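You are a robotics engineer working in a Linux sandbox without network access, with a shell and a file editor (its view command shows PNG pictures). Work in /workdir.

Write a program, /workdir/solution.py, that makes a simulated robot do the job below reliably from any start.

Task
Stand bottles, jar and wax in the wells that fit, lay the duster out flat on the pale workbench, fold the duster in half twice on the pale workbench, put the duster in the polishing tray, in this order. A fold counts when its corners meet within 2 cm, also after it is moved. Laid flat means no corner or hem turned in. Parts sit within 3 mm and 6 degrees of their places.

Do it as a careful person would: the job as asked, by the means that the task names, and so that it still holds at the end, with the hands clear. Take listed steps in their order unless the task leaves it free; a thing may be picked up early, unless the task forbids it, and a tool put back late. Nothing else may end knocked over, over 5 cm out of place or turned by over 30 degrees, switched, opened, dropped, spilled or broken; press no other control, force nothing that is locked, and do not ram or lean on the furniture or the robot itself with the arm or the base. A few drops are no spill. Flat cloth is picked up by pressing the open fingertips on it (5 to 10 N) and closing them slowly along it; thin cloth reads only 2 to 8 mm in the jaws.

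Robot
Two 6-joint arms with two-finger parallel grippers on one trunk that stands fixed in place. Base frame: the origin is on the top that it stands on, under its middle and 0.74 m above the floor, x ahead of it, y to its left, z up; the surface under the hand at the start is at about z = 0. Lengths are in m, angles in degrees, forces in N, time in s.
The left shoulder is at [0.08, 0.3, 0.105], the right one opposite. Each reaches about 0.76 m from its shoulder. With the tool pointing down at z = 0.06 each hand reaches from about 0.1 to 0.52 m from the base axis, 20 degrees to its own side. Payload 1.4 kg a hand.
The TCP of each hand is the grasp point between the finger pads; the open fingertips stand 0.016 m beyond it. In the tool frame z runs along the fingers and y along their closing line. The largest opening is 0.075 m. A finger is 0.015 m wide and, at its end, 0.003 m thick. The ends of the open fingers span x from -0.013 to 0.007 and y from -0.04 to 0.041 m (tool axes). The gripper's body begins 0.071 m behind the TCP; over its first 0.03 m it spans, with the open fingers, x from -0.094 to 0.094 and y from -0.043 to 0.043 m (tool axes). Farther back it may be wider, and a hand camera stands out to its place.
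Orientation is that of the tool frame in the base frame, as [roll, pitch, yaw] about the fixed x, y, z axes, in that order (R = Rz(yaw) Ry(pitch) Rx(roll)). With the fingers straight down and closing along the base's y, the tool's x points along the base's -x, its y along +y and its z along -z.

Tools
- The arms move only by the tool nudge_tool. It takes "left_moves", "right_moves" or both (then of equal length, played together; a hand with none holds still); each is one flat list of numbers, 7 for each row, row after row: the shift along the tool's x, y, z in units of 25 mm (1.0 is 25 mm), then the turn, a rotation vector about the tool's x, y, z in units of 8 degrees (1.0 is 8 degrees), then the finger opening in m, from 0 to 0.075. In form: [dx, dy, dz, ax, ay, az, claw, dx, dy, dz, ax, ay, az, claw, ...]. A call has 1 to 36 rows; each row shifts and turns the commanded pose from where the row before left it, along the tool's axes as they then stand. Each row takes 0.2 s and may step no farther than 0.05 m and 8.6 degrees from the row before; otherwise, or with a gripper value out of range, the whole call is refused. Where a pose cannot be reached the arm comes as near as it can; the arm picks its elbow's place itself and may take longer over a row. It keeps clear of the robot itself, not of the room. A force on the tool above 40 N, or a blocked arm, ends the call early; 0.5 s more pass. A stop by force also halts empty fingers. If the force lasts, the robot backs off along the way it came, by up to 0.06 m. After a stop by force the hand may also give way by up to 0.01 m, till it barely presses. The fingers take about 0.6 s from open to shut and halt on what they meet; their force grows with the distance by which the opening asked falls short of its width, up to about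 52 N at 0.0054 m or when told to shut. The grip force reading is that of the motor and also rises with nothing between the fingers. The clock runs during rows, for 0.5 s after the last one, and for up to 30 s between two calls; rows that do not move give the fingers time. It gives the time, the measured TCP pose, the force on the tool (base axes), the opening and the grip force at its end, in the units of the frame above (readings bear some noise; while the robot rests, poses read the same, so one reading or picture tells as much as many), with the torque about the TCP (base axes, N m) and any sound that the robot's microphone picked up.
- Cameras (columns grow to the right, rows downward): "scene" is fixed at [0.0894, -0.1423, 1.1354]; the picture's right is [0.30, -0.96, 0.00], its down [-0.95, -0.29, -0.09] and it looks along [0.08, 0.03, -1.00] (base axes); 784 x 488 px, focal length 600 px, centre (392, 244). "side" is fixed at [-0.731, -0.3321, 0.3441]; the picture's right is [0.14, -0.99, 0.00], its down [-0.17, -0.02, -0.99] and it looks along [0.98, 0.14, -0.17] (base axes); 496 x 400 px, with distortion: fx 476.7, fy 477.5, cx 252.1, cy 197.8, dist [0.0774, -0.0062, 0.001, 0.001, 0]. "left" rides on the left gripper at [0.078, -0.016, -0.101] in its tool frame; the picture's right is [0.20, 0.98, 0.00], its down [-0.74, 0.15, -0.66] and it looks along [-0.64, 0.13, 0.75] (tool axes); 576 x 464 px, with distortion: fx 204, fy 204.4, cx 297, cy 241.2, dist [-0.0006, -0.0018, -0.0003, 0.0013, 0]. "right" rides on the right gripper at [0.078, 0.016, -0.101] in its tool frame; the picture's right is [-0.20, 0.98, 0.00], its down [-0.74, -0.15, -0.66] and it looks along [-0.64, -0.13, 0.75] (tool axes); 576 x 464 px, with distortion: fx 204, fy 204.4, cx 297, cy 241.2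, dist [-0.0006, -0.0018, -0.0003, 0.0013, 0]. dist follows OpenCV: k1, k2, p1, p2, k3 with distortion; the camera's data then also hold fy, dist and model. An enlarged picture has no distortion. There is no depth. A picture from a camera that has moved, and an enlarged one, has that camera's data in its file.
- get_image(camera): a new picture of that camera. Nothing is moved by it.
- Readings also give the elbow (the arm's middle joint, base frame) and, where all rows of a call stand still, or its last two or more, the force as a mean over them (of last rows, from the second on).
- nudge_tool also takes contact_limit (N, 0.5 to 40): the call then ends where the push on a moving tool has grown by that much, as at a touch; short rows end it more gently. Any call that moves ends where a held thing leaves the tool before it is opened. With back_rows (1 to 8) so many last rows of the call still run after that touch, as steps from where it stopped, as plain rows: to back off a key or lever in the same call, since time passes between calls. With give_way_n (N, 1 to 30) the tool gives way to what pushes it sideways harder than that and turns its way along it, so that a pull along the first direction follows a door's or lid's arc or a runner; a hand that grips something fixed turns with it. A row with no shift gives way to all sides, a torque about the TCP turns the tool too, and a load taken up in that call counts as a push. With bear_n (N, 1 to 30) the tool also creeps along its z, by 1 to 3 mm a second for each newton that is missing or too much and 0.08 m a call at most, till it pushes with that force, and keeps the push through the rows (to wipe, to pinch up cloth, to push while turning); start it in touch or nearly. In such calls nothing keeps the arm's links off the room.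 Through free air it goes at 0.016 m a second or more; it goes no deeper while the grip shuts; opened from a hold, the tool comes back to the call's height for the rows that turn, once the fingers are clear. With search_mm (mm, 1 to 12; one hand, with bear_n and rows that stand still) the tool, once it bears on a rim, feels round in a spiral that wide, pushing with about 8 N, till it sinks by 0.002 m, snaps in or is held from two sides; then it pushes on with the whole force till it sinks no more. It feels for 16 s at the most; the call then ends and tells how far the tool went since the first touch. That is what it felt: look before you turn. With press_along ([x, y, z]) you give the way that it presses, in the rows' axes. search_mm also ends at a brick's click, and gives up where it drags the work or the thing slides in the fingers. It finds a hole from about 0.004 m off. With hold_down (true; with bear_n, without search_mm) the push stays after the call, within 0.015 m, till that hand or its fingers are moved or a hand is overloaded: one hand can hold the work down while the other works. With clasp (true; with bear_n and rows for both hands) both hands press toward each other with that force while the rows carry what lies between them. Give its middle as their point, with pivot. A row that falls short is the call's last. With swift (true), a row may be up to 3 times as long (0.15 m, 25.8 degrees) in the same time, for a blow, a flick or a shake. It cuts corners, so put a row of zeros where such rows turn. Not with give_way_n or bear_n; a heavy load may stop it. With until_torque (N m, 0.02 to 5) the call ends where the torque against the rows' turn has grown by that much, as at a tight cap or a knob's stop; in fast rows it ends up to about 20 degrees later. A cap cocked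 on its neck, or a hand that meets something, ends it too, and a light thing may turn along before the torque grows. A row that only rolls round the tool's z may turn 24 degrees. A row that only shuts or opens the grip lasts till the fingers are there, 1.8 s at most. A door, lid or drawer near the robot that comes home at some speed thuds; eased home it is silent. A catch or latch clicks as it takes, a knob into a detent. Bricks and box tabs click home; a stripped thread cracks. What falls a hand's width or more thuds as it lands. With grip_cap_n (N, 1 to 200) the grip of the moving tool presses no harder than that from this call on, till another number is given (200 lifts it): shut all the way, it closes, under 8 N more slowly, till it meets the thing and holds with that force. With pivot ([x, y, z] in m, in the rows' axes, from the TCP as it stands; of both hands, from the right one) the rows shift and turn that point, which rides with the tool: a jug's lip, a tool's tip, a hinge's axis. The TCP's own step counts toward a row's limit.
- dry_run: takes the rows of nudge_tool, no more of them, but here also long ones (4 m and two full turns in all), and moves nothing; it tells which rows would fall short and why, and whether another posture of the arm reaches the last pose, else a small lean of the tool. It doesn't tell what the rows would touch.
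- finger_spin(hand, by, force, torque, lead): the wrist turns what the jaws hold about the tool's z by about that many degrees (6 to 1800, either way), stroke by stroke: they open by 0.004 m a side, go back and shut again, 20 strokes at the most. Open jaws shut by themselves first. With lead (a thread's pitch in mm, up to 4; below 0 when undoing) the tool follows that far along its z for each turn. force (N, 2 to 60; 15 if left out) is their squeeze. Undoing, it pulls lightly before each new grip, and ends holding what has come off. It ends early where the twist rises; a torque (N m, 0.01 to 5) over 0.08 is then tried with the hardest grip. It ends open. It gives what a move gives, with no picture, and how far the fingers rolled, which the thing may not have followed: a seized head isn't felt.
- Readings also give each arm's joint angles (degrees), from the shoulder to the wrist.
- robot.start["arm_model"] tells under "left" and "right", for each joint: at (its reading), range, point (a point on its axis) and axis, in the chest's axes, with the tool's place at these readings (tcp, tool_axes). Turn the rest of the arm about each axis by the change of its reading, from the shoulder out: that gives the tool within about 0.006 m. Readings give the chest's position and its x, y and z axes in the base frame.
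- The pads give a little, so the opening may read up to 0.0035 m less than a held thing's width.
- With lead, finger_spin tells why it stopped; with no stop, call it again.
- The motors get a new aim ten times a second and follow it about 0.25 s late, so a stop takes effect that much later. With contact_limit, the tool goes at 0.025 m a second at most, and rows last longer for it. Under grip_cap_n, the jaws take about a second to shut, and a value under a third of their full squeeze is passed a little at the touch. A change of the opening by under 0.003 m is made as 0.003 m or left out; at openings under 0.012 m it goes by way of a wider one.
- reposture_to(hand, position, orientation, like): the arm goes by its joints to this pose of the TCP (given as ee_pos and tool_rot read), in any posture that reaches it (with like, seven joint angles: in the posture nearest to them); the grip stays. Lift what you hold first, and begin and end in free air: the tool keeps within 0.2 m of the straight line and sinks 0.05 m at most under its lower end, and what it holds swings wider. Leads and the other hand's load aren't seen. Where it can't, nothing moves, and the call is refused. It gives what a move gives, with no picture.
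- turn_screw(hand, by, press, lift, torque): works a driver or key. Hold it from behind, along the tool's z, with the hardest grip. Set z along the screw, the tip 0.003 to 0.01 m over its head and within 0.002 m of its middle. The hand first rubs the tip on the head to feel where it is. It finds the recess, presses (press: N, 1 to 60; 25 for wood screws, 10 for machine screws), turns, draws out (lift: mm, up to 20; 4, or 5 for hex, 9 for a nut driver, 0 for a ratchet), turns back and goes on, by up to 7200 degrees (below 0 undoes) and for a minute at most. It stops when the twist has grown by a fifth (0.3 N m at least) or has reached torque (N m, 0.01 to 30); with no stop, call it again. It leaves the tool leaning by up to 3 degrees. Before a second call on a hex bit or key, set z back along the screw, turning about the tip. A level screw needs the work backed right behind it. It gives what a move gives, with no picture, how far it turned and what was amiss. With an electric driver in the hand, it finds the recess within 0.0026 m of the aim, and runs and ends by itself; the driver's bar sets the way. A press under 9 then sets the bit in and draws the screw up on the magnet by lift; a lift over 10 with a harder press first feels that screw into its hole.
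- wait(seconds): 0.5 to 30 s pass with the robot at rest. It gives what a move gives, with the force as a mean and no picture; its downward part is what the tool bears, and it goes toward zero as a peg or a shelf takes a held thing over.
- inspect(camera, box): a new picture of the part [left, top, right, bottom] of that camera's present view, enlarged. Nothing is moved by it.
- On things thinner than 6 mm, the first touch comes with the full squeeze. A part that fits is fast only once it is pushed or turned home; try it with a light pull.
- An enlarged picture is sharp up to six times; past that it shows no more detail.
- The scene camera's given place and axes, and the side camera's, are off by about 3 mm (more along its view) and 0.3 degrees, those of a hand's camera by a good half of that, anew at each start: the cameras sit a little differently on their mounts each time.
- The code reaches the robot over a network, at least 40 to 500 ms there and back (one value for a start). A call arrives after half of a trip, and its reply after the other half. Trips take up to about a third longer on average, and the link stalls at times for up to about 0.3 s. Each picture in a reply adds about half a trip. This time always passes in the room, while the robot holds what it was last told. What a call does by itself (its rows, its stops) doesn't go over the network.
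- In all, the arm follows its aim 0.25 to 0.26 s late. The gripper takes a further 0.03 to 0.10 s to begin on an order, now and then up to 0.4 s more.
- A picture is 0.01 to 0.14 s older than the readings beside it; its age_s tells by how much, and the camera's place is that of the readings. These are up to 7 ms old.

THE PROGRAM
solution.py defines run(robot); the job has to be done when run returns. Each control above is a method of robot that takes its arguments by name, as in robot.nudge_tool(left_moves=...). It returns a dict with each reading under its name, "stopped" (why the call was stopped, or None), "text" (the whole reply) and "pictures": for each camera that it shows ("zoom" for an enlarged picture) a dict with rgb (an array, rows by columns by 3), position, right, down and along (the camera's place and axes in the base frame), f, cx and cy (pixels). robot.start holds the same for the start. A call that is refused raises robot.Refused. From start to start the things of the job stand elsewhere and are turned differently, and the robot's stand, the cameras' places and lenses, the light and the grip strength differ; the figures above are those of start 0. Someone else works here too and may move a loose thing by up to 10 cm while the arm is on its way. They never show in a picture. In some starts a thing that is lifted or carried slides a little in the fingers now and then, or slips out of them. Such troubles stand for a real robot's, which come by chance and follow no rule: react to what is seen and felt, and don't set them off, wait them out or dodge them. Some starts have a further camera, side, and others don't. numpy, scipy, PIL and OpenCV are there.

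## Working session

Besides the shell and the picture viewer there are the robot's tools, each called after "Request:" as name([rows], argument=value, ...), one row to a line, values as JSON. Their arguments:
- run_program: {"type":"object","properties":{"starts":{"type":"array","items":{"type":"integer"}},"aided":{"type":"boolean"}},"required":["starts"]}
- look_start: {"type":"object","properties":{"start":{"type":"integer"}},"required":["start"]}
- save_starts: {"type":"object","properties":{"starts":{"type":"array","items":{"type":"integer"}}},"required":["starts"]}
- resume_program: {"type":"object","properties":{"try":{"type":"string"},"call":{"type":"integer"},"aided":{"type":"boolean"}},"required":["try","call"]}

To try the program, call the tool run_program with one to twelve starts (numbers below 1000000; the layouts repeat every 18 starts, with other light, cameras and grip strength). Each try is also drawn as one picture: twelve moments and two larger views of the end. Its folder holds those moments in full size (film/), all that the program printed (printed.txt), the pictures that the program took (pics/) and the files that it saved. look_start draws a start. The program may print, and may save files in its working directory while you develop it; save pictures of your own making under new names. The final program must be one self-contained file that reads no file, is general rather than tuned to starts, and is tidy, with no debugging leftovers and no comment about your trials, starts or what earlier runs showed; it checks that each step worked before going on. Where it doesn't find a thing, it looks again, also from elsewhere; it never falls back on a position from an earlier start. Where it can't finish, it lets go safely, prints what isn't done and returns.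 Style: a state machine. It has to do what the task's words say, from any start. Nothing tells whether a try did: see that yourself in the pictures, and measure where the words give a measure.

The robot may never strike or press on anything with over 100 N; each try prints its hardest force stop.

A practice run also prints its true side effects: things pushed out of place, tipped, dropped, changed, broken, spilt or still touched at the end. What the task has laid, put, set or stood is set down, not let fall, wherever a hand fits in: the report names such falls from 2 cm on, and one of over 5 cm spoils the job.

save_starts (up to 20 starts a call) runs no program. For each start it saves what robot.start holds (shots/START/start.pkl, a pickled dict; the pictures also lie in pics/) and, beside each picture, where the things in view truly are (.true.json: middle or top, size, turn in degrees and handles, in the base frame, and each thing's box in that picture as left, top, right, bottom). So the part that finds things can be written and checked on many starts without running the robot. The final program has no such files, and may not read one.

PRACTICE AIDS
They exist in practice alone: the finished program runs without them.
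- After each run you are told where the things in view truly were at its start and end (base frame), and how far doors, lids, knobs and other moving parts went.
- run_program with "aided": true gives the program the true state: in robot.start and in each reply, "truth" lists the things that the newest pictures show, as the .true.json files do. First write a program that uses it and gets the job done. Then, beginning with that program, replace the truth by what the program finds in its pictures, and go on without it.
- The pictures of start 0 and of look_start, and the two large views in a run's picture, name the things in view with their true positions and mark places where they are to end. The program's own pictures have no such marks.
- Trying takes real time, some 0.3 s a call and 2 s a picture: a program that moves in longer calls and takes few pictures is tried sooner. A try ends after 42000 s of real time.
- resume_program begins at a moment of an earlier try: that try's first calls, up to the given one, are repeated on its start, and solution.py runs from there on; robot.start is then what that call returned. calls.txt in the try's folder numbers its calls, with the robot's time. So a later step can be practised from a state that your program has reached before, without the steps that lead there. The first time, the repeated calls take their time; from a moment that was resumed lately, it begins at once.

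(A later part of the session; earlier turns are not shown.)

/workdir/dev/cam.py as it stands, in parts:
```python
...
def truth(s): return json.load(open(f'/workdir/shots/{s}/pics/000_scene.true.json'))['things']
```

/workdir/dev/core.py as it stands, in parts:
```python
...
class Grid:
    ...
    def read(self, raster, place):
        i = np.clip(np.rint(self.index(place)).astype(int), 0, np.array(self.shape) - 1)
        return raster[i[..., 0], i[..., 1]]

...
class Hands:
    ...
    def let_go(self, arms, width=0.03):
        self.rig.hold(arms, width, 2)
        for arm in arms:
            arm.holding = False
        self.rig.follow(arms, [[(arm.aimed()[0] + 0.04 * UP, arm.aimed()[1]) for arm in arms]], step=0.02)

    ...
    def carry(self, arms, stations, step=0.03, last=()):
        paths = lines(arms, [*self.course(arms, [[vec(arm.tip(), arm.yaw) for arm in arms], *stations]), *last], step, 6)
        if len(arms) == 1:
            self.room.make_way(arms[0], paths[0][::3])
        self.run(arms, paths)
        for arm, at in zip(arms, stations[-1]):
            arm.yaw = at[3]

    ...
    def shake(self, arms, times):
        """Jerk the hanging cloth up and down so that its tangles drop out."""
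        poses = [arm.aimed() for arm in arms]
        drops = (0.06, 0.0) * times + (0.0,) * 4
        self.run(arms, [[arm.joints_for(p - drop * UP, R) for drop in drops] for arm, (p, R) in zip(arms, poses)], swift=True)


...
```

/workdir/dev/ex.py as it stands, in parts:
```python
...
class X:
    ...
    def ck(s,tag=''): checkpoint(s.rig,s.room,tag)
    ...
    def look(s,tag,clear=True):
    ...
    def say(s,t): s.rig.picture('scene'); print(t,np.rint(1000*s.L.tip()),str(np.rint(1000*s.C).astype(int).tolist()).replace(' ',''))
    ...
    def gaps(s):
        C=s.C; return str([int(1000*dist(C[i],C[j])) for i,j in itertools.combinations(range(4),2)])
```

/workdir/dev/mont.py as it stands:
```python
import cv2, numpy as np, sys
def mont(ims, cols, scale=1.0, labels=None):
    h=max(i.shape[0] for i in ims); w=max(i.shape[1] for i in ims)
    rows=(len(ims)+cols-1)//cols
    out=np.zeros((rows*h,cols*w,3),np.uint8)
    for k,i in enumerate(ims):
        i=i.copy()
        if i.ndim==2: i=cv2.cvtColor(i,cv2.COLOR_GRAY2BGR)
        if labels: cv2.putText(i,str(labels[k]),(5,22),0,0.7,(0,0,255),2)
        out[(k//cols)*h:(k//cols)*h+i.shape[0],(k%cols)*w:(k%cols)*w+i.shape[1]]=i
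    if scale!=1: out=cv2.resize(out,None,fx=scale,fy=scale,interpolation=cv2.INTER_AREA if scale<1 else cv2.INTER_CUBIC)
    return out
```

```bash
cd /workdir; cat parts/50_slide.py parts/60_cloth.py parts/70_hands.py
```

```text
# ----------------------------------------------------------- sliding the tray

RIM_SPOTS = ([(vec(side * 0.1166, y), 90) for side in (-1, 1) for y in (-0.13, -0.09, -0.04, 0.0, 0.04)]
             + [(vec(x, -0.1566), 0) for x in (-0.08, 0.0, 0.08)])


def tray_from_above(room):
    """Measure the tray's place with the scene camera; gives the enlarged picture, or None."""
    rig, tray = room.rig, room.tray
    for again in (False, True):
        if again:
            believed = vec(tray.middle, tray.yaw)
            if tray.find(rig.picture("scene")) < 0.45:
                tray.put(believed)
                break
        points = tray.to_base([vec(x, y, 0) for x in np.linspace(-0.13, 0.13, 6) for y in np.linspace(-0.17, 0.17, 7)])
        room.clear_view(points)
        view = rig.close_up("scene", rig.scene, np.vstack([tray.outline(0.02), tray.outline(0, 0.1)]))
        blocked, believed = room.arm_mask(view), vec(tray.middle, tray.yaw)
        pixels = project(view, points)
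        shown = in_picture(view, pixels) & (sample(blocked, pixels) == 0)
        if shown.mean() > 0.55 and tray.fit(view, blocked, 20) > 0.5:
            return view
        tray.put(believed)
    return None


def find_tray(room):
    """Measure the tray's place, from above or else with a hand camera; gives the picture."""
    view, tray = tray_from_above(room), room.tray
    if view is not None:
        return view
    for arm in sorted((a for a in room.rig.arms if a.calibrated), key=lambda a: -a.radius(tray.middle)):
        for q in tray_views(room, arm, 3):
            room.travel(arm, q, OPEN)
            view, believed = hand_picture(room.rig, arm), vec(tray.middle, tray.yaw)
            if tray.fit(view, finger_mask(view["rgb"]), 20) > 0.45:
                return view
            tray.put(believed)
    raise Setback("the tray is not to be seen")


def tray_course(tray, stops):
    """Places (x, y, yaw) of the tray, a small step apart, on its way through the stops."""
    course = [vec(tray.middle, tray.yaw)]
    for stop in stops:
        start = course[-1]
        move = vec(stop[:2] - start[:2], wrap(stop[2] - start[2]))
        count = int(max(1, np.linalg.norm(move[:2]) / 0.012, abs(move[2]) / 3))
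        course += [start + move * k / count for k in range(1, count + 1)]
    return course


def rim_pose(place, spot, yaw, lean):
    R = rot_z(place[2]) @ leaning(yaw, abs(lean), yaw + (180 if lean < 0 else 0))
    return vec(place[:2], 0) + rot_z(place[2]) @ vec(spot, 0.012) - R @ FINGERTIP, R


def best_rim_grip(room, course):
    """The arm and the poses with which one grip on the rim takes the tray farthest along its course."""
    tray, best = room.tray, (0, None, [])
    for arm, (spot, along), flip, lean in itertools.product(room.rig.arms, RIM_SPOTS, (0, 180), (0, -15, 15, -30, 30)):
        poses, least = [], 90
        for place in course:
            pose = rim_pose(place, spot, along + flip, lean)
            q = arm.joints_for(*pose)
            if min(slack(q), slack(arm.joints_for(pose[0] + 0.045 * UP, pose[1]))) < 3:
                break
            tray.put(place)
            if room.clearance(arm, q, 0.024, touching=True, others=False) < 0.006:
                break
            poses.append(pose)
            least = min(least, slack(q))
        score = len(poses) + (min(least, 20) - abs(lean) / 3) / 40
        if len(poses) > 1 and score > best[0]:
            best = score, arm, poses
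    tray.put(course[0])
    return best[1:]


def slide_tray(room, goal):
    """Slide the tray by its rim to a place (x, y, yaw), turning it where there is room to."""
    rig, tray = room.rig, room.tray
    for _ in range(8):
        turn = abs(wrap(goal[2] - tray.yaw))
        if dist(tray.middle, goal[:2]) < 0.012 and turn < 3:
            return
        room_to_turn = vec(0.29, np.clip(tray.middle[1], -0.08, 0.08))
        course = tray_course(tray, [vec(room_to_turn, tray.yaw), vec(room_to_turn, goal[2]), goal] if turn > 10 else [goal])
        arm, poses = best_rim_grip(room, course)
        if arm is None:
            raise Setback("no grip on the tray's rim is within reach")
        p, R = poses[0]
        room.make_way(arm, [arm.joints_for(*pose) for pose in poses[::4]])
        room.travel(arm, arm.joints_for(p + 0.045 * UP, R), 0.024)
        arm.settle(p + 0.03 * UP, R)
        if not arm.follow([(p, R)], step=0.01, contact_limit=15):
            arm.hold(0.0)
            if 0.003 < arm.reading("width") < 0.01:
                if not arm.follow(poses[1:], step=0.015):
                    arm.settle(*poses[-1])
                tray.put(course[np.argmin([dist(pose[0], arm.pose()[0]) for pose in poses])])
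        arm.hold(0.024)
        arm.shift(0.04 * UP)
        find_tray(room)
    raise Setback("the tray did not get to its place")


# ------------------------------------------------------------ seeing the duster

SIDE = 0.356


def yellowness(rgb):
    return tints(rgb, 0.7)[2]


class Tip:
    """A pointed place of the duster's outline, with the directions of its two flanks."""

    def __init__(self, index, place, rays):
        self.index, self.place, self.rays = index, place, rays
        self.inward = heading(rays[0] + rays[1])
        self.angle = abs(wrap(heading(rays[0]) - heading(rays[1])))


class Stretch:
    """A fairly straight part of the outline between two tips, and how well it lies along the weave."""

    def __init__(self, ends, bulge, along_weave):
        self.ends, self.bulge, self.along_weave = ends, bulge, along_weave
        self.length = dist(ends[0].place, ends[1].place)
        self.middle = (ends[0].place + ends[1].place) / 2


class Outline:
    """The duster as one picture shows it, laid out on the bench."""

    def __init__(self, room, cam, blocked, low, high):
        self.grid = Grid(low, high, 0.0015)
        self.rgb, seen = self.grid.picture(cam, 0.003)
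        places = self.grid.places()
        self.seen = seen & (sample(blocked, project(cam, np.dstack([places, 0 * seen]))) == 0)
        yellow = yellowness(self.rgb)
        wood = np.percentile(yellow[self.seen & (room.tray.gap(places) > 0.01) & room.grid.read(room.bare, places)], 25)
        mask = ndimage.binary_opening((yellow > wood + 0.2) & seen & (room.tray.gap(places) > 0.01), iterations=2)
        labels, count = ndimage.label(mask)
        self.mask = ndimage.binary_fill_holes(labels == 1 + np.argmax(np.bincount(labels.ravel(), minlength=2)[1:]))
        self.area = self.mask.sum() * self.grid.cell ** 2
        contour = max(cv2.findContours(self.mask.astype(np.uint8), cv2.RETR_EXTERNAL, cv2.CHAIN_APPROX_NONE)[0], key=len)
        self.rim = self.grid.place(contour[:, 0, ::-1])
        self.cells = places[self.mask]
        self.middle = self.cells.mean(0)
        self.depth = ndimage.distance_transform_edt(self.mask) * self.grid.cell

    def tips(self):
        """The outline's pointed places that lie in plain view."""
        disc = np.hypot(*(np.indices((41, 41)) - 20)) * self.grid.cell < 0.025
        angles = 360 * self.grid.read(cv2.filter2D(self.mask.astype(np.float32), -1, disc / disc.sum()), self.rim) - 8
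        view = self.grid.read(ndimage.distance_transform_edt(np.pad(self.seen, 1))[1:-1, 1:-1], self.rim) * self.grid.cell
        tips = []
        for k in np.flatnonzero((angles == ndimage.minimum_filter1d(angles, 31, mode="wrap")) & (angles < 145) & (view > 0.01)):
            flanks = [self.rim[(k + way * np.arange(5, 28)) % len(self.rim)] for way in (1, -1)]
            middles = [flank.mean(0) for flank in flanks]
            rays = [np.linalg.svd(flank - middle)[2][0] for flank, middle in zip(flanks, middles)]
            rays = [ray * np.sign(ray @ (middle - self.rim[k])) for ray, middle in zip(rays, middles)]
            apex = middles[0] + rays[0] * np.linalg.lstsq(np.transpose(rays), middles[1] - middles[0], rcond=None)[0][0]
            if all(dist(self.rim[k], tip.place) > 0.015 for tip in tips):
                tips.append(Tip(k, apex if dist(apex, self.rim[k]) < 0.007 else self.rim[k], rays))
        return tips

    def weave(self):
        """For each cell, the strength of the red check line through it times e to the 4i(its heading)."""
        red = tints(self.rgb, 1.2)[1]
        xx, xy, yy = (cv2.Sobel(red, cv2.CV_32F, 2 - k, k, ksize=5) for k in (2, 1, 0))
        bend = (xx - yy + 2j * xy)[self.mask]
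        strength = np.minimum(abs(bend), np.maximum(-(xx + yy)[self.mask], 0)) * (self.depth[self.mask] > 0.006)
        return np.maximum(strength - 2 * np.median(abs(bend)), 0) * np.exp(2j * np.angle(bend))

    def stretches(self):
        weave, found = self.weave(), []
        for a, b in itertools.permutations(self.tips(), 2):
            along, length = unit(b.place - a.place), dist(a.place, b.place)
            across = np.array([-along[1], along[0]])
            bulge = abs((np.roll(self.rim, -a.index, 0)[:(b.index - a.index) % len(self.rim) + 1] - a.place) @ across).max()
            if length > 0.13 and bulge < 0.012 + 0.06 * length:
                run, depth = ((self.cells - a.place) @ np.column_stack([along, across])).T
                lines = weave[(run > 0) & (run < length) & (abs(depth) < 0.06)]
                match = (lines.sum() * np.exp(-4j * np.radians(heading(along)))).real / (abs(lines).sum() + 1e-9)
                found.append(Stretch((a, b), bulge, match))
        return found

    def spot(self, tip, yaw, width):
        """The place nearest to a tip where both open fingers come down on cloth, or None."""
        near = self.cells[np.linalg.norm(self.cells - tip.place, axis=1) < 0.06]
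        soles = np.array([side * width / 2 * toward(yaw + 90) + end * 0.003 * toward(yaw) for side in (-1, 1) for end in (-1, 1)])
        near = near[self.grid.read(self.depth, near[:, None] + soles).min(1) > 0.006]
        return near[np.linalg.norm(near - tip.place, axis=1).argmin()] if len(near) else None

# ---------------------------------------------------------- handling the duster

HOVER = 0.05


class Pinch:
    """A way to pinch cloth: the tool's pose with its open fingertips on the bench, and its drift in closing."""

    def __init__(self, arm, spot, yaw, lean, width, drift=(0, 0)):
        self.arm, self.spot, self.yaw, self.lean, self.width = arm, spot, yaw, lean, width
        self.R = leaning(yaw, abs(lean), yaw + (180 if lean < 0 else 0))
        self.p = vec(spot, 0) - self.R @ FINGERTIP
        self.drift = vec(drift, 0)
        self.end = spot + self.drift[:2]

    def pose(self, height=0.0, shut=False):
        return self.p + height * UP + shut * self.drift, self.R

    def postures(self):
        """Joint angles and openings: hovering, set down, and shut."""
        return [(self.arm.joints_for(*self.pose(z, shut)), 0.0 if shut else self.width)
                for z, shut in ((HOVER, False), (0, False), (0, True))]


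class Hands:
    """Pinching, carrying and laying cloth with one arm or both."""

    def __init__(self, room):
        self.room, self.rig = room, room.rig

    def holders(self):
        return [arm for arm in self.rig.arms if arm.holding]

    def pinches(self, arm, spot, yaw, width, drift=(0, 0)):
        """The pinches on a spot that an arm can make, by their lean about the closing line, upright first."""
        for lean in sorted(range(-45, 46, 5), key=abs):
            pinch = Pinch(arm, spot, yaw, lean, width, drift)
            postures = pinch.postures()
            if all(slack(q) > 3 for q, _ in postures) and all(
                    self.room.clearance(arm, q, w, touching=True, others=False) > 0.004 for q, w in postures):
                yield pinch

    def together(self, left, right):
        """Of the pinches open to the two hands, the most upright two that keep the arms apart, or None."""
        for both in sorted(itertools.product(left, right), key=lambda both: sum(p.lean ** 2 for p in both)):
            balls = [[pinch.arm.spheres(q, w) for q, w in pinch.postures()] for pinch in both]
            if min(ball_gap(a, b) for a, b in itertools.product(*balls)) > 0.028:
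                return both
        return None

    def take(self, pinch):
        """Press the open fingertips on the cloth and close them slowly; tells whether they hold some."""
        arm = pinch.arm
        self.room.travel(arm, pinch.postures()[0][0], pinch.width)
        arm.follow([pinch.pose(0.025)], step=0.02)
        arm.settle(*pinch.pose(0.025))
        arm.follow([pinch.pose(0.005)], step=0.008)
        self.stroke(pinch, [pinch.width] * 10 + list(np.arange(pinch.width, 0.0125, -0.004)) + [0.0] * 4, 7)
        arm.hold(rows=2, grip_cap_n=40)
        arm.shift(0.008 * UP, grip_cap_n=200)
        arm.yaw, arm.holding = pinch.yaw, arm.reading("width") > 0.001
        if not arm.holding:
            self.let_go([arm])
        return arm.holding

    def stroke(self, pinch, widths, force):
        """Press on the bench while the opening runs through the widths and the hand drifts along."""
        arm, (p, R) = pinch.arm, pinch.arm.aimed()
        path = [arm.joints_for(p + pinch.drift * (widths[0] - width) / pinch.width, R) for width in widths]
        arm.play(path, widths, bear_n=force, press_along=(R.T @ -UP).tolist())

    def undo(self, pinch):
        """Undo a pinch on the bench: the opening fingers spread the gathered cloth again."""
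        arm = pinch.arm
        arm.follow([pinch.pose(0.005, shut=True)], step=0.008)
        self.stroke(pinch, [0.0] * 8 + list(np.arange(0.013, pinch.width, 0.004)) + [pinch.width] * 2, 5)
        arm.holding = False

    def let_go(self, arms, width=0.03):
        self.rig.hold(arms, width, 2)
        for arm in arms:
            arm.holding = False
        self.rig.follow(arms, [[(arm.aimed()[0] + 0.04 * UP, arm.aimed()[1]) for arm in arms]], step=0.02)

    def pose(self, arm, tip, roll, liked=0):
        """The pose with the fingertips at a place whose outward lean is nearest to the liked one."""
        for lean in sorted(range(-30, 100, 2), key=lambda lean: abs(lean - liked)):
            R = leaning(arm.bearing(tip) + roll, lean, arm.bearing(tip))
            q = arm.joints_for(tip - R @ FINGERTIP, R)
            if slack(q) > 4 and self.room.clearance(arm, q, 0.0, touching=True, others=False) > 0.004:
                return tip - R @ FINGERTIP, R
        raise Setback(f"the {arm.name} hand cannot get to {np.round(tip, 2)}")

    def course(self, arms, stations):
        """The arms' poses, a short way apart, through stations that give (x, y, z, yaw) for each fingertip."""
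        stops = np.array([[vec(at[:3], wrap(at[3] - arm.bearing(at))) for arm, at in zip(arms, station)]
                          for station in stations])
        poses = []
        for last, move in zip(stops, np.diff(stops, axis=0)):
            count = int(1 + max(np.linalg.norm(move[:, :3], axis=1).max() / 0.05, abs(move[:, 3]).max() / 15))
            for k in range(1, count + 1):
                poses.append(self.poses(arms, last + move * k / count))
        return poses

    def poses(self, arms, stop):
        """Poses for (x, y, z, roll) of each hand; two hands lean as far as it takes to keep them apart."""
        for lean in range(0, 61, 6):
            poses = [self.pose(arm, at[:3], np.clip(at[3], -105, 105), lean) for arm, at in zip(arms, stop)]
            if len(arms) == 1 or self.gap([arm.joints_for(*pose) for arm, pose in zip(arms, poses)]) > 0.025:
                return poses
        raise Setback("the arms would meet")

    def gap(self, joints, width=0.0):
        return ball_gap(*(arm.spheres(q, width) for arm, q in zip(self.rig.arms, joints)))

    def carry(self, arms, stations, step=0.03, last=()):
        paths = lines(arms, [*self.course(arms, [[vec(arm.tip(), arm.yaw) for arm in arms], *stations]), *last], step, 6)
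        if len(arms) == 1:
            self.room.make_way(arms[0], paths[0][::3])
        self.run(arms, paths)
        for arm, at in zip(arms, stations[-1]):
            arm.yaw = at[3]

    def run(self, arms, paths, **options):
        stopped = self.rig.play(arms, paths, **options)
        for arm in arms:
            arm.holding = arm.holding and arm.reading("width") > 0.001
        if stopped or not all(arm.holding for arm in arms):
            raise Setback(stopped or "the duster slipped out of the fingers")

    def shake(self, arms, times):
        """Jerk the hanging cloth up and down so that its tangles drop out."""
        poses = [arm.aimed() for arm in arms]
        drops = (0.06, 0.0) * times + (0.0,) * 4
        self.run(arms, [[arm.joints_for(p - drop * UP, R) for drop in drops] for arm, (p, R) in zip(arms, poses)], swift=True)


def bar(middle, z, span, yaws, turn=0.0):
    """A station for both hands, a span apart on a line that is turned from the y axis."""
    return [vec(middle + side * span / 2 * toward(90 + turn), z, yaw + turn) for side, yaw in zip((1, -1), yaws)]


class Pair:
    """Two pinches and the way on which they lift the cloth until it hangs across the robot's front."""

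    def __init__(self, pinches, turn, centre_y):
        self.pinches, self.turn, self.centre_y = pinches, turn, centre_y
        self.yaws = [pinch.yaw - turn for pinch in pinches]
        line = pinches[0].end - pinches[1].end
        self.span = np.linalg.norm(line)
        middle, goal, slant = pinches[1].end + line / 2, vec(0.37, centre_y), wrap(heading(line) - 90)
        self.lift = [bar(middle + (goal - middle) * t, 0.06 + 0.2 * t, self.span - 0.004,
                         [y + (turn - slant) * (1 - t) for y in self.yaws], slant * (1 - t)) for t in np.linspace(0, 1, 5)]

    def at(self, x, z):
        return bar(vec(x, self.centre_y), z, self.span - 0.004, self.yaws)


def plan_pair(hands, outline, stretch, centre_y, width=0.05):
    """The best way for the two hands to take a stretch by its ends, or None."""
    options = []
    for tips in (stretch.ends, stretch.ends[::-1]):
        turn = wrap(heading(tips[0].place - tips[1].place) - 90)
        choices = [[], []]
        for arm, tip, choice in zip(hands.rig.arms, tips, choices):
            for yaw, lean in itertools.product((0, -45, 45, -90) if abs(turn) < 125 else (), (0, 24)):
                spot = outline.spot(tip, turn + arm.side * yaw, width)
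                pinch = None if spot is None else hands.reach(arm, spot, turn + arm.side * yaw, width, lean)
                if pinch:
                    choice.append((abs(yaw) / 90 + abs(pinch.lean) / 45 + dist(spot, tip.place) / 0.02, pinch))
        options += [(a[0] + b[0] + abs(turn) / 45, Pair([a[1], b[1]], turn, centre_y)) for a, b in itertools.product(*choices)]
    for _, pair in sorted(options, key=lambda option: option[0]):
        if min(hands.gap([pair.pinches[0].joints(a), pair.pinches[1].joints(b)], width)
               for a, b in ((0, 0), (0, 0.05), (0.05, 0))) > 0.028:
            try:
                hands.course(hands.rig.arms, [[vec(p.spot, 0.01, p.yaw) for p in pair.pinches], *pair.lift, pair.at(0.17, 0.015)])
                return pair
            except Setback:
                continue
    return None
```

```bash
cd /workdir; cat dev/h.py dev/ex.py dev/off.py dev/mv.py dev/build.py; cat runs/026_start4/solution.py; cat runs/062_start9/solution.py
```

```text
"""dev harness: counting wrapper, checkpoints, picture dumps"""
import sys,pickle,json,glob,os,time; sys.path.insert(0,'/workdir/dev')
import numpy as np, cv2
np.set_printoptions(precision=3,suppress=True,linewidth=170)
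class Rec:
    def __init__(s,robot,n=0,save=True):
        s.r=robot; s.n=n; s.start=robot.start; s.Refused=robot.Refused; s.truth={}; s.save=save; s.clock=0; s.readings=None; s.note(robot.start)
    def note(s,rep):
        for t in rep.get('truth') or []:
            if t['name'] not in s.truth or ('centre' in t)==('centre' in s.truth[t['name']]): s.truth[t['name']]=t
        s.clock=rep.get('clock',getattr(s,'clock',0))
    def __getattr__(s,name):
        if name.startswith('__'): raise AttributeError(name)
        def call(**k):
            rep=getattr(s.r,name)(**k); s.n+=1; s.note(rep); s.last=rep
            if s.save and name in('get_image','inspect'):
                c=list(rep['pictures'].values())[0]; f=f"v{s.n:04d}_{k['camera']}{'z' if name=='inspect' else ''}"
                cv2.imwrite(f+'.png',c['rgb'][...,::-1])
                json.dump({**{a:(b.tolist() if hasattr(b,'tolist') else b) for a,b in c.items() if a!='rgb'},'truth':rep.get('truth'),'r':getattr(s,'readings',None)},open(f+'.json','w'))
            if name in('nudge_tool','wait'):
                odd=[l for l in rep['text'].split('\n') if l.strip() and not l.startswith(('clock','left_','right_','chest','left joints','right joints','stops so far'))]
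                if odd: print(f'   !{s.n}',' | '.join(odd)[:330])
            if name in('nudge_tool','wait'): s.readings={a:b for a,b in rep.items() if a.startswith(('left','right'))}
            return rep
        return call
def checkpoint(rig,obj,tag=''):
    rec=rig.robot; rig.robot=None
    pickle.dump((rig,obj,rec.n,rec.truth),open(f'ck{rec.n:04d}.pkl','wb')); rig.robot=rec; print('CK',rec.n,tag,'t=%.0f'%rec.clock)
def restore(robot,run,n):
    rig,obj,n,tr=pickle.load(open(f'/workdir/runs/{run}/ck{n:04d}.pkl','rb')); rig.robot=Rec(robot,n); rig.robot.truth=tr; return rig,obj
def load(f):
    c=json.load(open(f[:-4]+'.json')); c['rgb']=cv2.imread(f)[...,::-1].copy()
    for k in('position','right','down','along'): c[k]=np.array(c[k])
    return c
from h import *; from core import *
CK={9:('024_start9',72),4:('026_start4',86),1:('026_start1',88),16:('024_start16',74),15:('024_start15',153),0:('026_start0',90)}
class X:
    show=1
    def __init__(s,robot,run,n):
        s.rig,s.room=restore(robot,run,n); s.init()
    def init(s):
        s.rec=s.rig.robot; s.near=s.rig.arms[0 if s.room.open_side>0 else 1]; s.far=s.rig.other(s.near); s.sg=s.near.side
        s.L,s.R=s.A=s.rig.arms; s.H=Hands(s.room)
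        for a in s.A:
            if not hasattr(a,'holding'): a.holding=0.001<a.reading('width')<0.006
            a.yaw=getattr(a,'yaw',0.0); a.rest=None,None
        s.area=np.array([[x,y*s.sg,0] for x in np.linspace(.1,.52,7) for y in np.linspace(-.19,.3,9)]); s.room.bare[:]=True
    def ck(s,tag=''): checkpoint(s.rig,s.room,tag)
    @property
    def C(s): return np.array(s.rec.truth['duster']['own_corners'])
    def look(s,tag,clear=True):
        if clear: s.room.clear_view(s.area)
        c=s.rig.close_up('scene',s.rig.scene,np.array([[x,y*s.sg,0] for x in(.05,.56) for y in(-.19,.4)]))
        d=s.rec.truth['duster']; g=Grid([0.03,0.08*s.sg-0.3],[0.56,0.08*s.sg+0.3],0.00125)
        o=g.picture(c)[0][::-1,::-1,::-1].copy()
        def uv(q): i=g.index(q); return (int(g.shape[1]-1-i[1]),int(g.shape[0]-1-i[0]))
        for k,q in enumerate(d.get('own_corners',[])): cv2.circle(o,uv(q),3,(255,0,0),1); cv2.putText(o,str(k),uv(q),0,0.5,(255,0,0),1)
        s.o=Outline(s.room,c,s.room.arm_mask(c),[0.03,0.11*s.sg-0.32],[0.6,0.11*s.sg+0.32]); s.t=s.o.tips()
        for t in s.t: cv2.line(o,uv(t.place),uv(t.place+0.02*toward(t.inward)),(0,0,255),1); cv2.putText(o,'%d'%t.angle,uv(t.place-0.015*toward(t.inward)+[0,.01]),0,0.4,(0,0,160),1)
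        s.s=s.o.stretches()
        for e in s.s*s.show: cv2.line(o,uv(e.ends[0].place),uv(e.ends[1].place),(0,160,0),1); cv2.putText(o,'%.1f'%e.along_weave,uv(e.middle),0,0.45,(0,100,0),1)
        cv2.imwrite(f'o{s.rec.n:04d}_{tag}.png',o)
        print(s.rec.n,tag,str(np.rint(s.C*1000).astype(int).tolist()).replace(' ',''),d.get('lies_open'),'%.2f'%(s.o.area/SIDE**2),{k:v for k,v in d.items() if k not in('name','centre','corners','own_corners','lies_open','top_z','box')} or '')
        return s.o
    def both(s,pair):
        s.room.make_way(s.L,[pair.pinches[0].postures()[1][0]])
        for p in pair.pinches:
            ok=s.H.take(p); print('  take',p.arm.name[0],p.spot,int(p.yaw),p.lean,p.arm.reading('width'),end='')
            if not ok:
                if s.H.holders(): s.H.let_go(s.H.holders())
                print(); return False
        print(); return True
    def lay(s,pair,end=0.17,drop=0.33,far=0.55,shakes=3):
        s.H.carry(s.A,[*pair.lift,pair.at(0.43,0.44)])
        if shakes: s.H.shake(s.A,shakes)
        s.H.carry(s.A,[pair.at(x,z) for x,z in((far,drop+0.02),(far-0.09,drop-0.04),(end+0.04,0.05),(end,0.015))])
    def spread(s,n):
        for it in range(n):
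            if s.H.holders(): s.H.let_go(s.H.holders())
            o=s.look('free'); s.ck()
            if o.area>0.96*SIDE**2: return True
            for e in sorted(s.s,key=lambda e:-(min(e.length,0.34)/0.1+2*e.along_weave-e.bulge/0.02-sum(abs(t.angle-90) for t in e.ends)/60)):
                pair=plan_pair(s.H,o,e,0.04*s.sg)
                if pair: break
                print('  no plan',e.middle)
            else: return False
            if s.both(pair): s.lay(pair)
    def say(s,t): s.rig.picture('scene'); print(t,np.rint(1000*s.L.tip()),str(np.rint(1000*s.C).astype(int).tolist()).replace(' ',''))
    def corner_pinches(s,places,way,turn,y0,w=0.05):
        P=[]
        for a,place in zip(s.A,places):
            yaw=turn+a.side*y0; c=toward(yaw+90); ins=(-way*toward(turn),-a.side*toward(turn+90))
            drift=sum(w/2*abs(c@d)*d for d in ins)
            P.append(list(s.H.pinches(a,place+drift+sum((0.008+0.005*abs(toward(yaw)@d))*d for d in ins),yaw,w,drift)))
        return s.H.together(*P)
    def corners(s,way,y0):
        tips=[max(s.t,key=lambda t:t.place@[way,k*.7]) for k in (1,-1)]
        turn=wrap(heading(tips[0].place-tips[1].place)-90)
        return Pair(s.corner_pinches([t.place for t in tips],way,turn,y0),turn,0.03)
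    def lay_in(s,pair,y0,edge=0.55,end=0.13):
        sp=pair.span-0.004; P=s.corner_pinches([vec(end,0.03+k*0.17) for k in (1,-1)],-1,0,y0); half=(sp-dist(P[0].end,P[1].end))/2
        P=s.corner_pinches([vec(end,0.03+k*(0.17+half)) for k in (1,-1)],-1,0,y0); xe=P[0].end[0]
        s.H.carry(s.A,[pair.at(*q) for q in((edge+0.06,0.35),(edge+0.07,0.2),(edge-0.05,0.1),(edge-0.15,0.06),(xe+0.05,0.035))],0.03,[[p.pose(0.012,True) for p in P]])
        return P
    def release(s,P):
        for p in P: s.H.undo(p)
        s.rig.follow(s.A,[[(a.aimed()[0]+0.04*UP,a.aimed()[1]) for a in s.A]],step=0.015)
    def quad(s):
        return np.array([max(s.t,key=lambda t:t.place@d).place for d in ((-1,1),(1,1),(1,-1),(-1,-1))])
    def gaps(s):
        C=s.C; return str([int(1000*dist(C[i],C[j])) for i,j in itertools.combinations(range(4),2)])
from ex import *
import ex
from scipy.spatial.transform import Rotation as Ro
class Fake:
    """ideal kinematic stand-in for the robot; pictures are a fixed saved one"""
    Refused=RuntimeError
    def __init__(s,rig,pic,truth):
        s.start=dict(rig.reply); s.rep=dict(rig.reply); s.pic=pic; s.truth=truth; s.pose={a.name:a.aim for a in rig.arms}
    def nudge_tool(s,**k):
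        s.rep=dict(s.rep,stopped=None,text='',truth=None)
        for n in('left','right'):
            p,R=s.pose[n]
            for r in np.reshape(k.get(n+'_moves',[]),(-1,7)):
                lim=3 if k.get('swift') else 1
                assert np.linalg.norm(r[:3])*.025<=.05*lim and np.linalg.norm(r[3:6])*8<=8.6*lim and 0<=r[6]<=.075,r
                p=p+R@r[:3]*.025; R=R@rot(r[3:6]*8); s.rep[n+'_width']=max(r[6],0.0019)
            s.pose[n]=p,R; s.rep[n+'_ee_pos']=p; s.rep[n+'_tool_rot']=Ro.from_matrix(R).as_euler('xyz',degrees=True)
        return s.rep
    def wait(s,**k): return s.rep
    def get_image(s,camera,**k): return {'pictures':{camera:s.pic},'truth':s.pic.get('truth')}
    def inspect(s,**k): return {'pictures':{'zoom':s.pic},'truth':s.pic.get('truth')}
def fake_restore(robot,run,n):
    rig,obj,n,tr=pickle.load(open(f'/workdir/runs/{run}/ck{n:04d}.pkl','rb'))
    fs=sorted(glob.glob(f'/workdir/runs/{run}/v*_scenez.png'),key=lambda f:abs(int(os.path.basename(f)[1:5])-n))
    rig.robot=Rec(Fake(rig,load(fs[0]) if fs else rig.scene,tr),n,save=False); rig.robot.truth=tr; return rig,obj
ex.restore=fake_restore
def offline(run,n):
    os.makedirs('/tmp/off',exist_ok=True); os.chdir('/tmp/off'); return X(None,run,n)
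if __name__=='__main__':
    os.makedirs('/tmp/off',exist_ok=True); os.chdir('/tmp/off')
    g={}; exec(open('/workdir/solution.py').read(),g); g['run'](None)
import sys,glob,os; sys.path.insert(0,'/workdir/dev')
from mont import *
run=sys.argv[1]; pat=sys.argv[2] if len(sys.argv)>2 else 'v*'; cols=int(sys.argv[3]) if len(sys.argv)>3 else 3; sc=float(sys.argv[4]) if len(sys.argv)>4 else 0.6
fs=[]
for r in sorted(glob.glob(f'/workdir/runs/{run}')):
  for p in pat.split(','): fs+=sorted(glob.glob(f'{r}/{p}.png')+glob.glob(f'{r}/{p}.jpg'))
a=int(sys.argv[5]) if len(sys.argv)>5 else 0; b=int(sys.argv[6]) if len(sys.argv)>6 else 40
print(len(fs)); fs=fs[a:b]
cv2.imwrite('/workdir/view/m.png',mont([cv2.imread(f) for f in fs],cols,sc,[(f.split('/')[3].split('start')[1]+':' if '*' in run else '')+os.path.basename(f)[:-4] for f in fs]))
import glob,sys
src=''.join(open(f).read() for f in sorted(glob.glob('/workdir/parts/*.py')))
open('/workdir/dev/core.py','w').write(src)
if len(sys.argv)>1: open('/workdir/solution.py','w').write(src)
import sys; sys.path.insert(0,'/workdir/dev')
from h import *; from core import *
def run(robot):
    rec=Rec(robot); rig=Rig(rec); tray=Tray(make_containers()); room=Room(rig,tray)
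    tray.find(rig.scene)
    tt=[t for t in robot.start['truth'] if t['name']=='polishing tray' and 'centre' in t][0]
    for th in tray.containers:
        th.foot=tray.to_base((np.array(rec.truth[th.name]['centre'])-tt['centre'])@rot_z(tt['yaw'])*[1,1,0]+[0,0,FLOOR])
    find_tray(room)
    room.open_side=1 if rec.truth['duster']['centre'][1]>0 else -1
    for a in rig.arms:
        calibrate(room,a); print(len(a.sightings),end=' '); room.stand_aside(a,lambda q:abs(q[0])/100)
    checkpoint(rig,room,'calibrated')
    t=time.process_time()
    slide_tray(room,vec(0.28,-0.295*room.open_side,tray.yaw+wrap(90-tray.yaw,180))); print(tray.middle,tray.yaw,time.process_time()-t)
    checkpoint(rig,room,'parked')
import sys; sys.path.insert(0,'/workdir/dev')
from ex import *
def run(robot):
    x=X(robot,'060_start9',863); H=x.H; x.show=0; y0=-90; edge=0.55
    for k in range(3):
        sp=dist(x.L.tip(),x.R.tip())+0.006
        at=lambda a,z: bar(vec(a,0.03),z,sp,(-90,90))
        P=x.corner_pinches([vec(0.145,0.03+k*(sp/2+0.013)) for k in (1,-1)],-1,0,y0); xe=P[0].end[0]
        H.carry(x.A,[at(*q) for q in((edge+0.06,0.35),(edge+0.07,0.2),(edge-0.05,0.1),(edge-0.15,0.06),(xe+0.07,0.045))],0.03)
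        def tilted(p,dx,z,t): R=rot_y(t)@p.R; return vec(p.end+[dx,0],z)-R@FINGERTIP,R
        x.rig.follow(x.A,[[tilted(p,*q) for p in P] for q in((0.022,0.035,28),(0.012,0.01,28),(0,0.007,0))],step=0.01,turn=5)
        x.look('laid',False)
        for p in P: H.undo(p)
        x.say('open')
        x.rig.follow(x.A,[[(a.aimed()[0]+[-0.015,a.side*0.008,0],a.aimed()[1]) for a in x.A]],step=0.005,bear_n=5)
        x.rig.follow(x.A,[[(a.aimed()[0]+0.04*UP,a.aimed()[1]) for a in x.A]],step=0.015)
        x.look('flat'); x.ck()
        if k==2: break
        pair=x.corners(-1,y0)
        if not x.both(pair): x.look('fail'); return
        H.carry(x.A,pair.lift); pair.span=0.35; H.carry(x.A,[pair.at(0.43,0.42)]); print(dist(x.L.tip(),x.R.tip())); x.say('taut'); x.ck()
```

Request:
resume_program(try="062_start9", call=943, aided=true)

```text
start 9: the program ran to its end; ended at 1768 s after 42 calls; force stops 0; side effects: none; picture: runs/063_start9/film.png
truly, at the start (base frame, m): polishing tray middle [0.243, -0.012, 0.014], turned 29.0 degrees; shellac bottle middle [0.284, 0.028, 0.054], turned 29.0 degrees; oil bottle middle [0.244, -0.119, 0.046], turned 29.0 degrees; pumice jar middle [0.323, -0.065, 0.034], turned 29.0 degrees; wax stick middle [0.201, -0.029, 0.044], turned 29.0 degrees; duster middle [0.294, 0.571, 0.017], its own corners [[0.241, 0.458, 0.001], [0.215, 0.587, 0.001], [0.411, 0.645, 0.001], [0.406, 0.59, 0.001]], 27% lying open; pale workbench top [0.16, 0.345, 0.0], turned -90.0 degrees; polishing tray top [0.26, -0.043, 0.006], turned 29.0 degrees
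truly, at the end (base frame, m): polishing tray middle [0.274, -0.292, 0.014], turned 89.0 degrees; shellac bottle middle [0.259, -0.237, 0.054], turned 89.0 degrees; oil bottle middle [0.368, -0.343, 0.046], turned 89.0 degrees; pumice jar middle [0.359, -0.248, 0.034], turned 89.0 degrees; wax stick middle [0.268, -0.337, 0.044], turned 89.0 degrees; duster middle [0.31, -0.036, 0.006], its own corners [[0.352, 0.069, 0.001], [0.35, 0.08, 0.001], [0.381, 0.065, 0.008], [0.37, 0.05, 0.001]], 27% lying open; pale workbench top [0.16, 0.345, 0.0], turned -90.0 degrees; polishing tray top [0.31, -0.292, 0.006], turned 89.0 degrees
944 0 [[129,-147,1],[137,208,10],[491,204,5],[487,-146,1]] 1.0 0.99 
  take l [0.317 0.193] -91 0 0.0019  take r [ 0.311 -0.128] 88 0 0.0019
hang [318. 195. 186.] [[297,-150,31],[296,201,30],[321,206,28],[300,-136,39]]
CK 962  t=1716
968 fold1 [[409,-153,1],[411,206,1],[411,205,6],[410,-145,1]] 0.5 0.50 
[359, 358, 8, 5, 351, 350] 0.011
CK 968  t=1732
True 0.0026
CK 977  t=1750
hang [293. 342. 194.] [[356,5,2],[344,43,2],[366,40,15],[370,-3,29]]
CK 980  t=1753
985 fold2 [[352,69,1],[350,80,1],[381,65,8],[370,50,1]] 0.27 0.25 
[11, 30, 26, 35, 36, 19] 0.03
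CK 985  t=1768
```

```bash
cd /workdir; python3 dev/mv.py 063_start9 'o*' 4 0.9
```

```text
3
```

View /workdir/view/m.png

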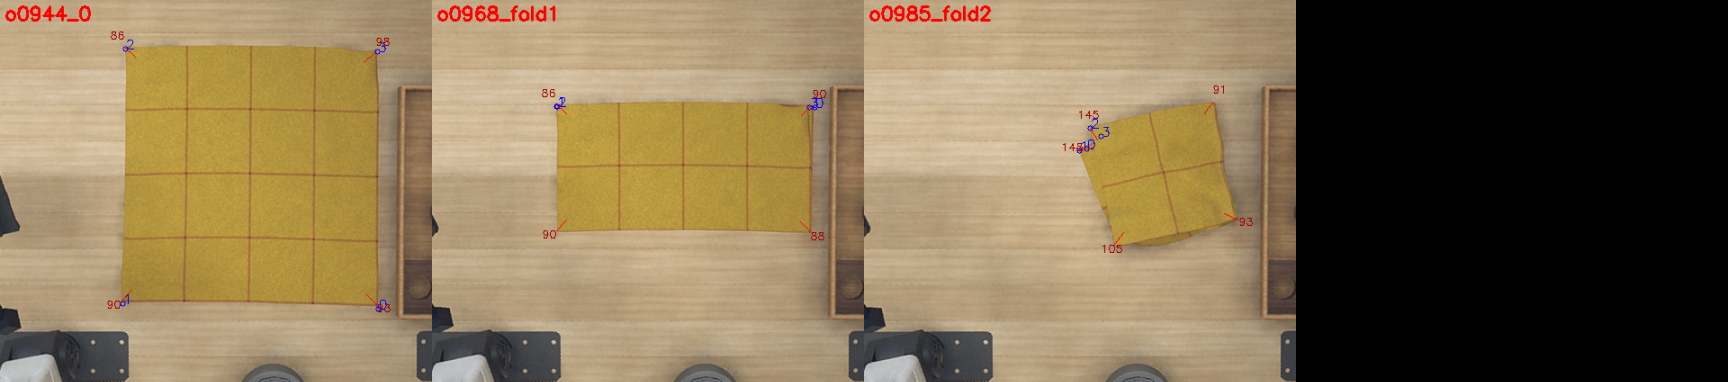

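```bash
cd /workdir; ls runs/063_start9 runs/063_start9/film
```

```text
runs/063_start9:
calls.txt
ck0962.pkl
ck0968.pkl
ck0977.pkl
ck0980.pkl
ck0985.pkl
film
film.png
o0944_0.png
o0968_fold1.png
o0985_fold2.png
pics
printed.txt
solution.py
v0944_scenez.json
v0944_scenez.png
v0962_scene.json
v0962_scene.png
v0968_scenez.json
v0968_scenez.png
v0979_scene.json
v0979_scene.png
v0980_right.json
v0980_right.png
v0985_scenez.json
v0985_scenez.png

runs/063_start9/film:
00_1507s.png
01_1507s.png
02_1587s.png
03_1587s.png
04_1671s.png
05_1671s.png
06_1716s.png
07_1716s.png
08_1753s.png
09_1753s.png
10_1768s.png
11_1768s.png
```

View /workdir/runs/063_start9/film.png

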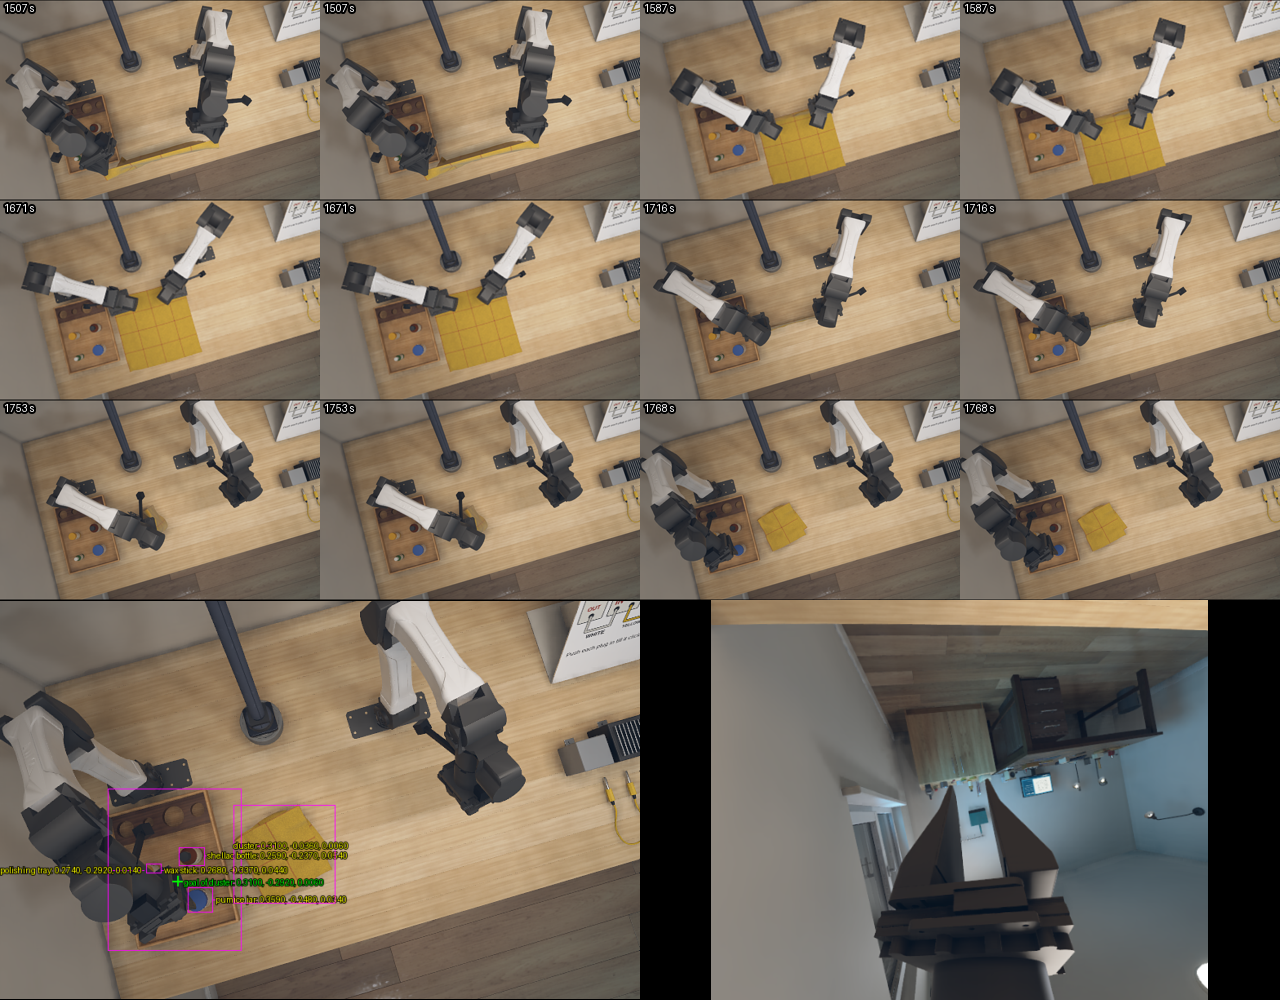

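```bash
cd /workdir; cat >> dev/ex.py <<'EOF'
def variant():
    f='/workdir/dev/variant'; v=int(open(f).read())
    if os.getcwd()!='/tmp/off' or os.environ.get('NEXT'): open(f,'w').write(str(v+1))
    print('variant',v); return v
EOF
cat > solution.py <<'EOF'
import sys; sys.path.insert(0,'/workdir/dev')
from ex import *
def run(robot):
    x=X(robot,'063_start9',977); H=x.H; x.show=0; v=variant(); a=x.far; c=a.tip()[:2]
    H.carry([a],[[vec(c,0.24,0)]],0.02); x.say('hang')
    if v in(0,2):
        H.carry([a],[[vec(0.45,0.0,0.24,90)]],0.03)
        if v==2: H.shake([a],2)
        H.carry([a],[[vec(p,0.0,z,90)] for p,z in((0.59,0.2),(0.60,0.1),(0.5,0.05),(0.33,0.03),(0.27,0.008))],0.03)
    if v==1:
        H.carry([a],[[vec(c[0],y,z,0)] for y,z in((0.25,0.24),(0.27,0.2),(0.1,0.15),(0.0,0.09),(-0.07,0.025),(-0.11,0.008))],0.03)
    x.say('laid')
    H.let_go([a],0.025); x.look('fold2'); print(x.gaps(),x.rec.truth['duster']['top_z']); x.ck()
EOF
echo 0 > dev/variant; for i in 0 1 2; do NEXT=1 python3 dev/off.py 2>&1 | tail -2; done; echo 0 > dev/variant
```

```text
[11, 30, 26, 35, 36, 19] 0.03
CK 986  t=1750
[11, 30, 26, 35, 36, 19] 0.03
CK 986  t=1750
[11, 30, 26, 35, 36, 19] 0.03
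CK 987  t=1750
```

Request:
resume_program(try="063_start9", call=977, aided=true)

```text
start 9: the program ran to its end; ended at 1772 s after 9 calls; force stops 0; side effects: none; picture: runs/064_start9/film.png
truly, at the start (base frame, m): polishing tray middle [0.243, -0.012, 0.014], turned 29.0 degrees; shellac bottle middle [0.284, 0.028, 0.054], turned 29.0 degrees; oil bottle middle [0.244, -0.119, 0.046], turned 29.0 degrees; pumice jar middle [0.323, -0.065, 0.034], turned 29.0 degrees; wax stick middle [0.201, -0.029, 0.044], turned 29.0 degrees; duster middle [0.294, 0.571, 0.017], its own corners [[0.241, 0.458, 0.001], [0.215, 0.587, 0.001], [0.411, 0.645, 0.001], [0.406, 0.59, 0.001]], 27% lying open; pale workbench top [0.16, 0.345, 0.0], turned -90.0 degrees; polishing tray top [0.26, -0.043, 0.006], turned 29.0 degrees
truly, at the end (base frame, m): polishing tray middle [0.274, -0.292, 0.014], turned 89.0 degrees; shellac bottle middle [0.259, -0.237, 0.054], turned 89.0 degrees; oil bottle middle [0.368, -0.343, 0.046], turned 89.0 degrees; pumice jar middle [0.359, -0.248, 0.034], turned 89.0 degrees; wax stick middle [0.268, -0.337, 0.044], turned 89.0 degrees; duster middle [0.331, -0.029, 0.011], its own corners [[0.442, -0.038, 0.001], [0.428, -0.058, 0.003], [0.381, 0.032, 0.001], [0.437, 0.017, 0.001]], 24% lying open; pale workbench top [0.16, 0.345, 0.0], turned -90.0 degrees; polishing tray top [0.31, -0.292, 0.006], turned 89.0 degrees
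variant 0
hang [293. 342. 195.] [[361,6,53],[348,52,52],[369,44,66],[373,-9,80]]
laid [293. 342. 195.] [[439,-36,1],[427,-55,3],[380,32,1],[433,18,1]]
986 fold2 [[442,-38,1],[428,-58,3],[381,32,1],[437,17,1]] 0.24 0.23 
[24, 92, 55, 101, 75, 57] 0.03
CK 986  t=1772
```

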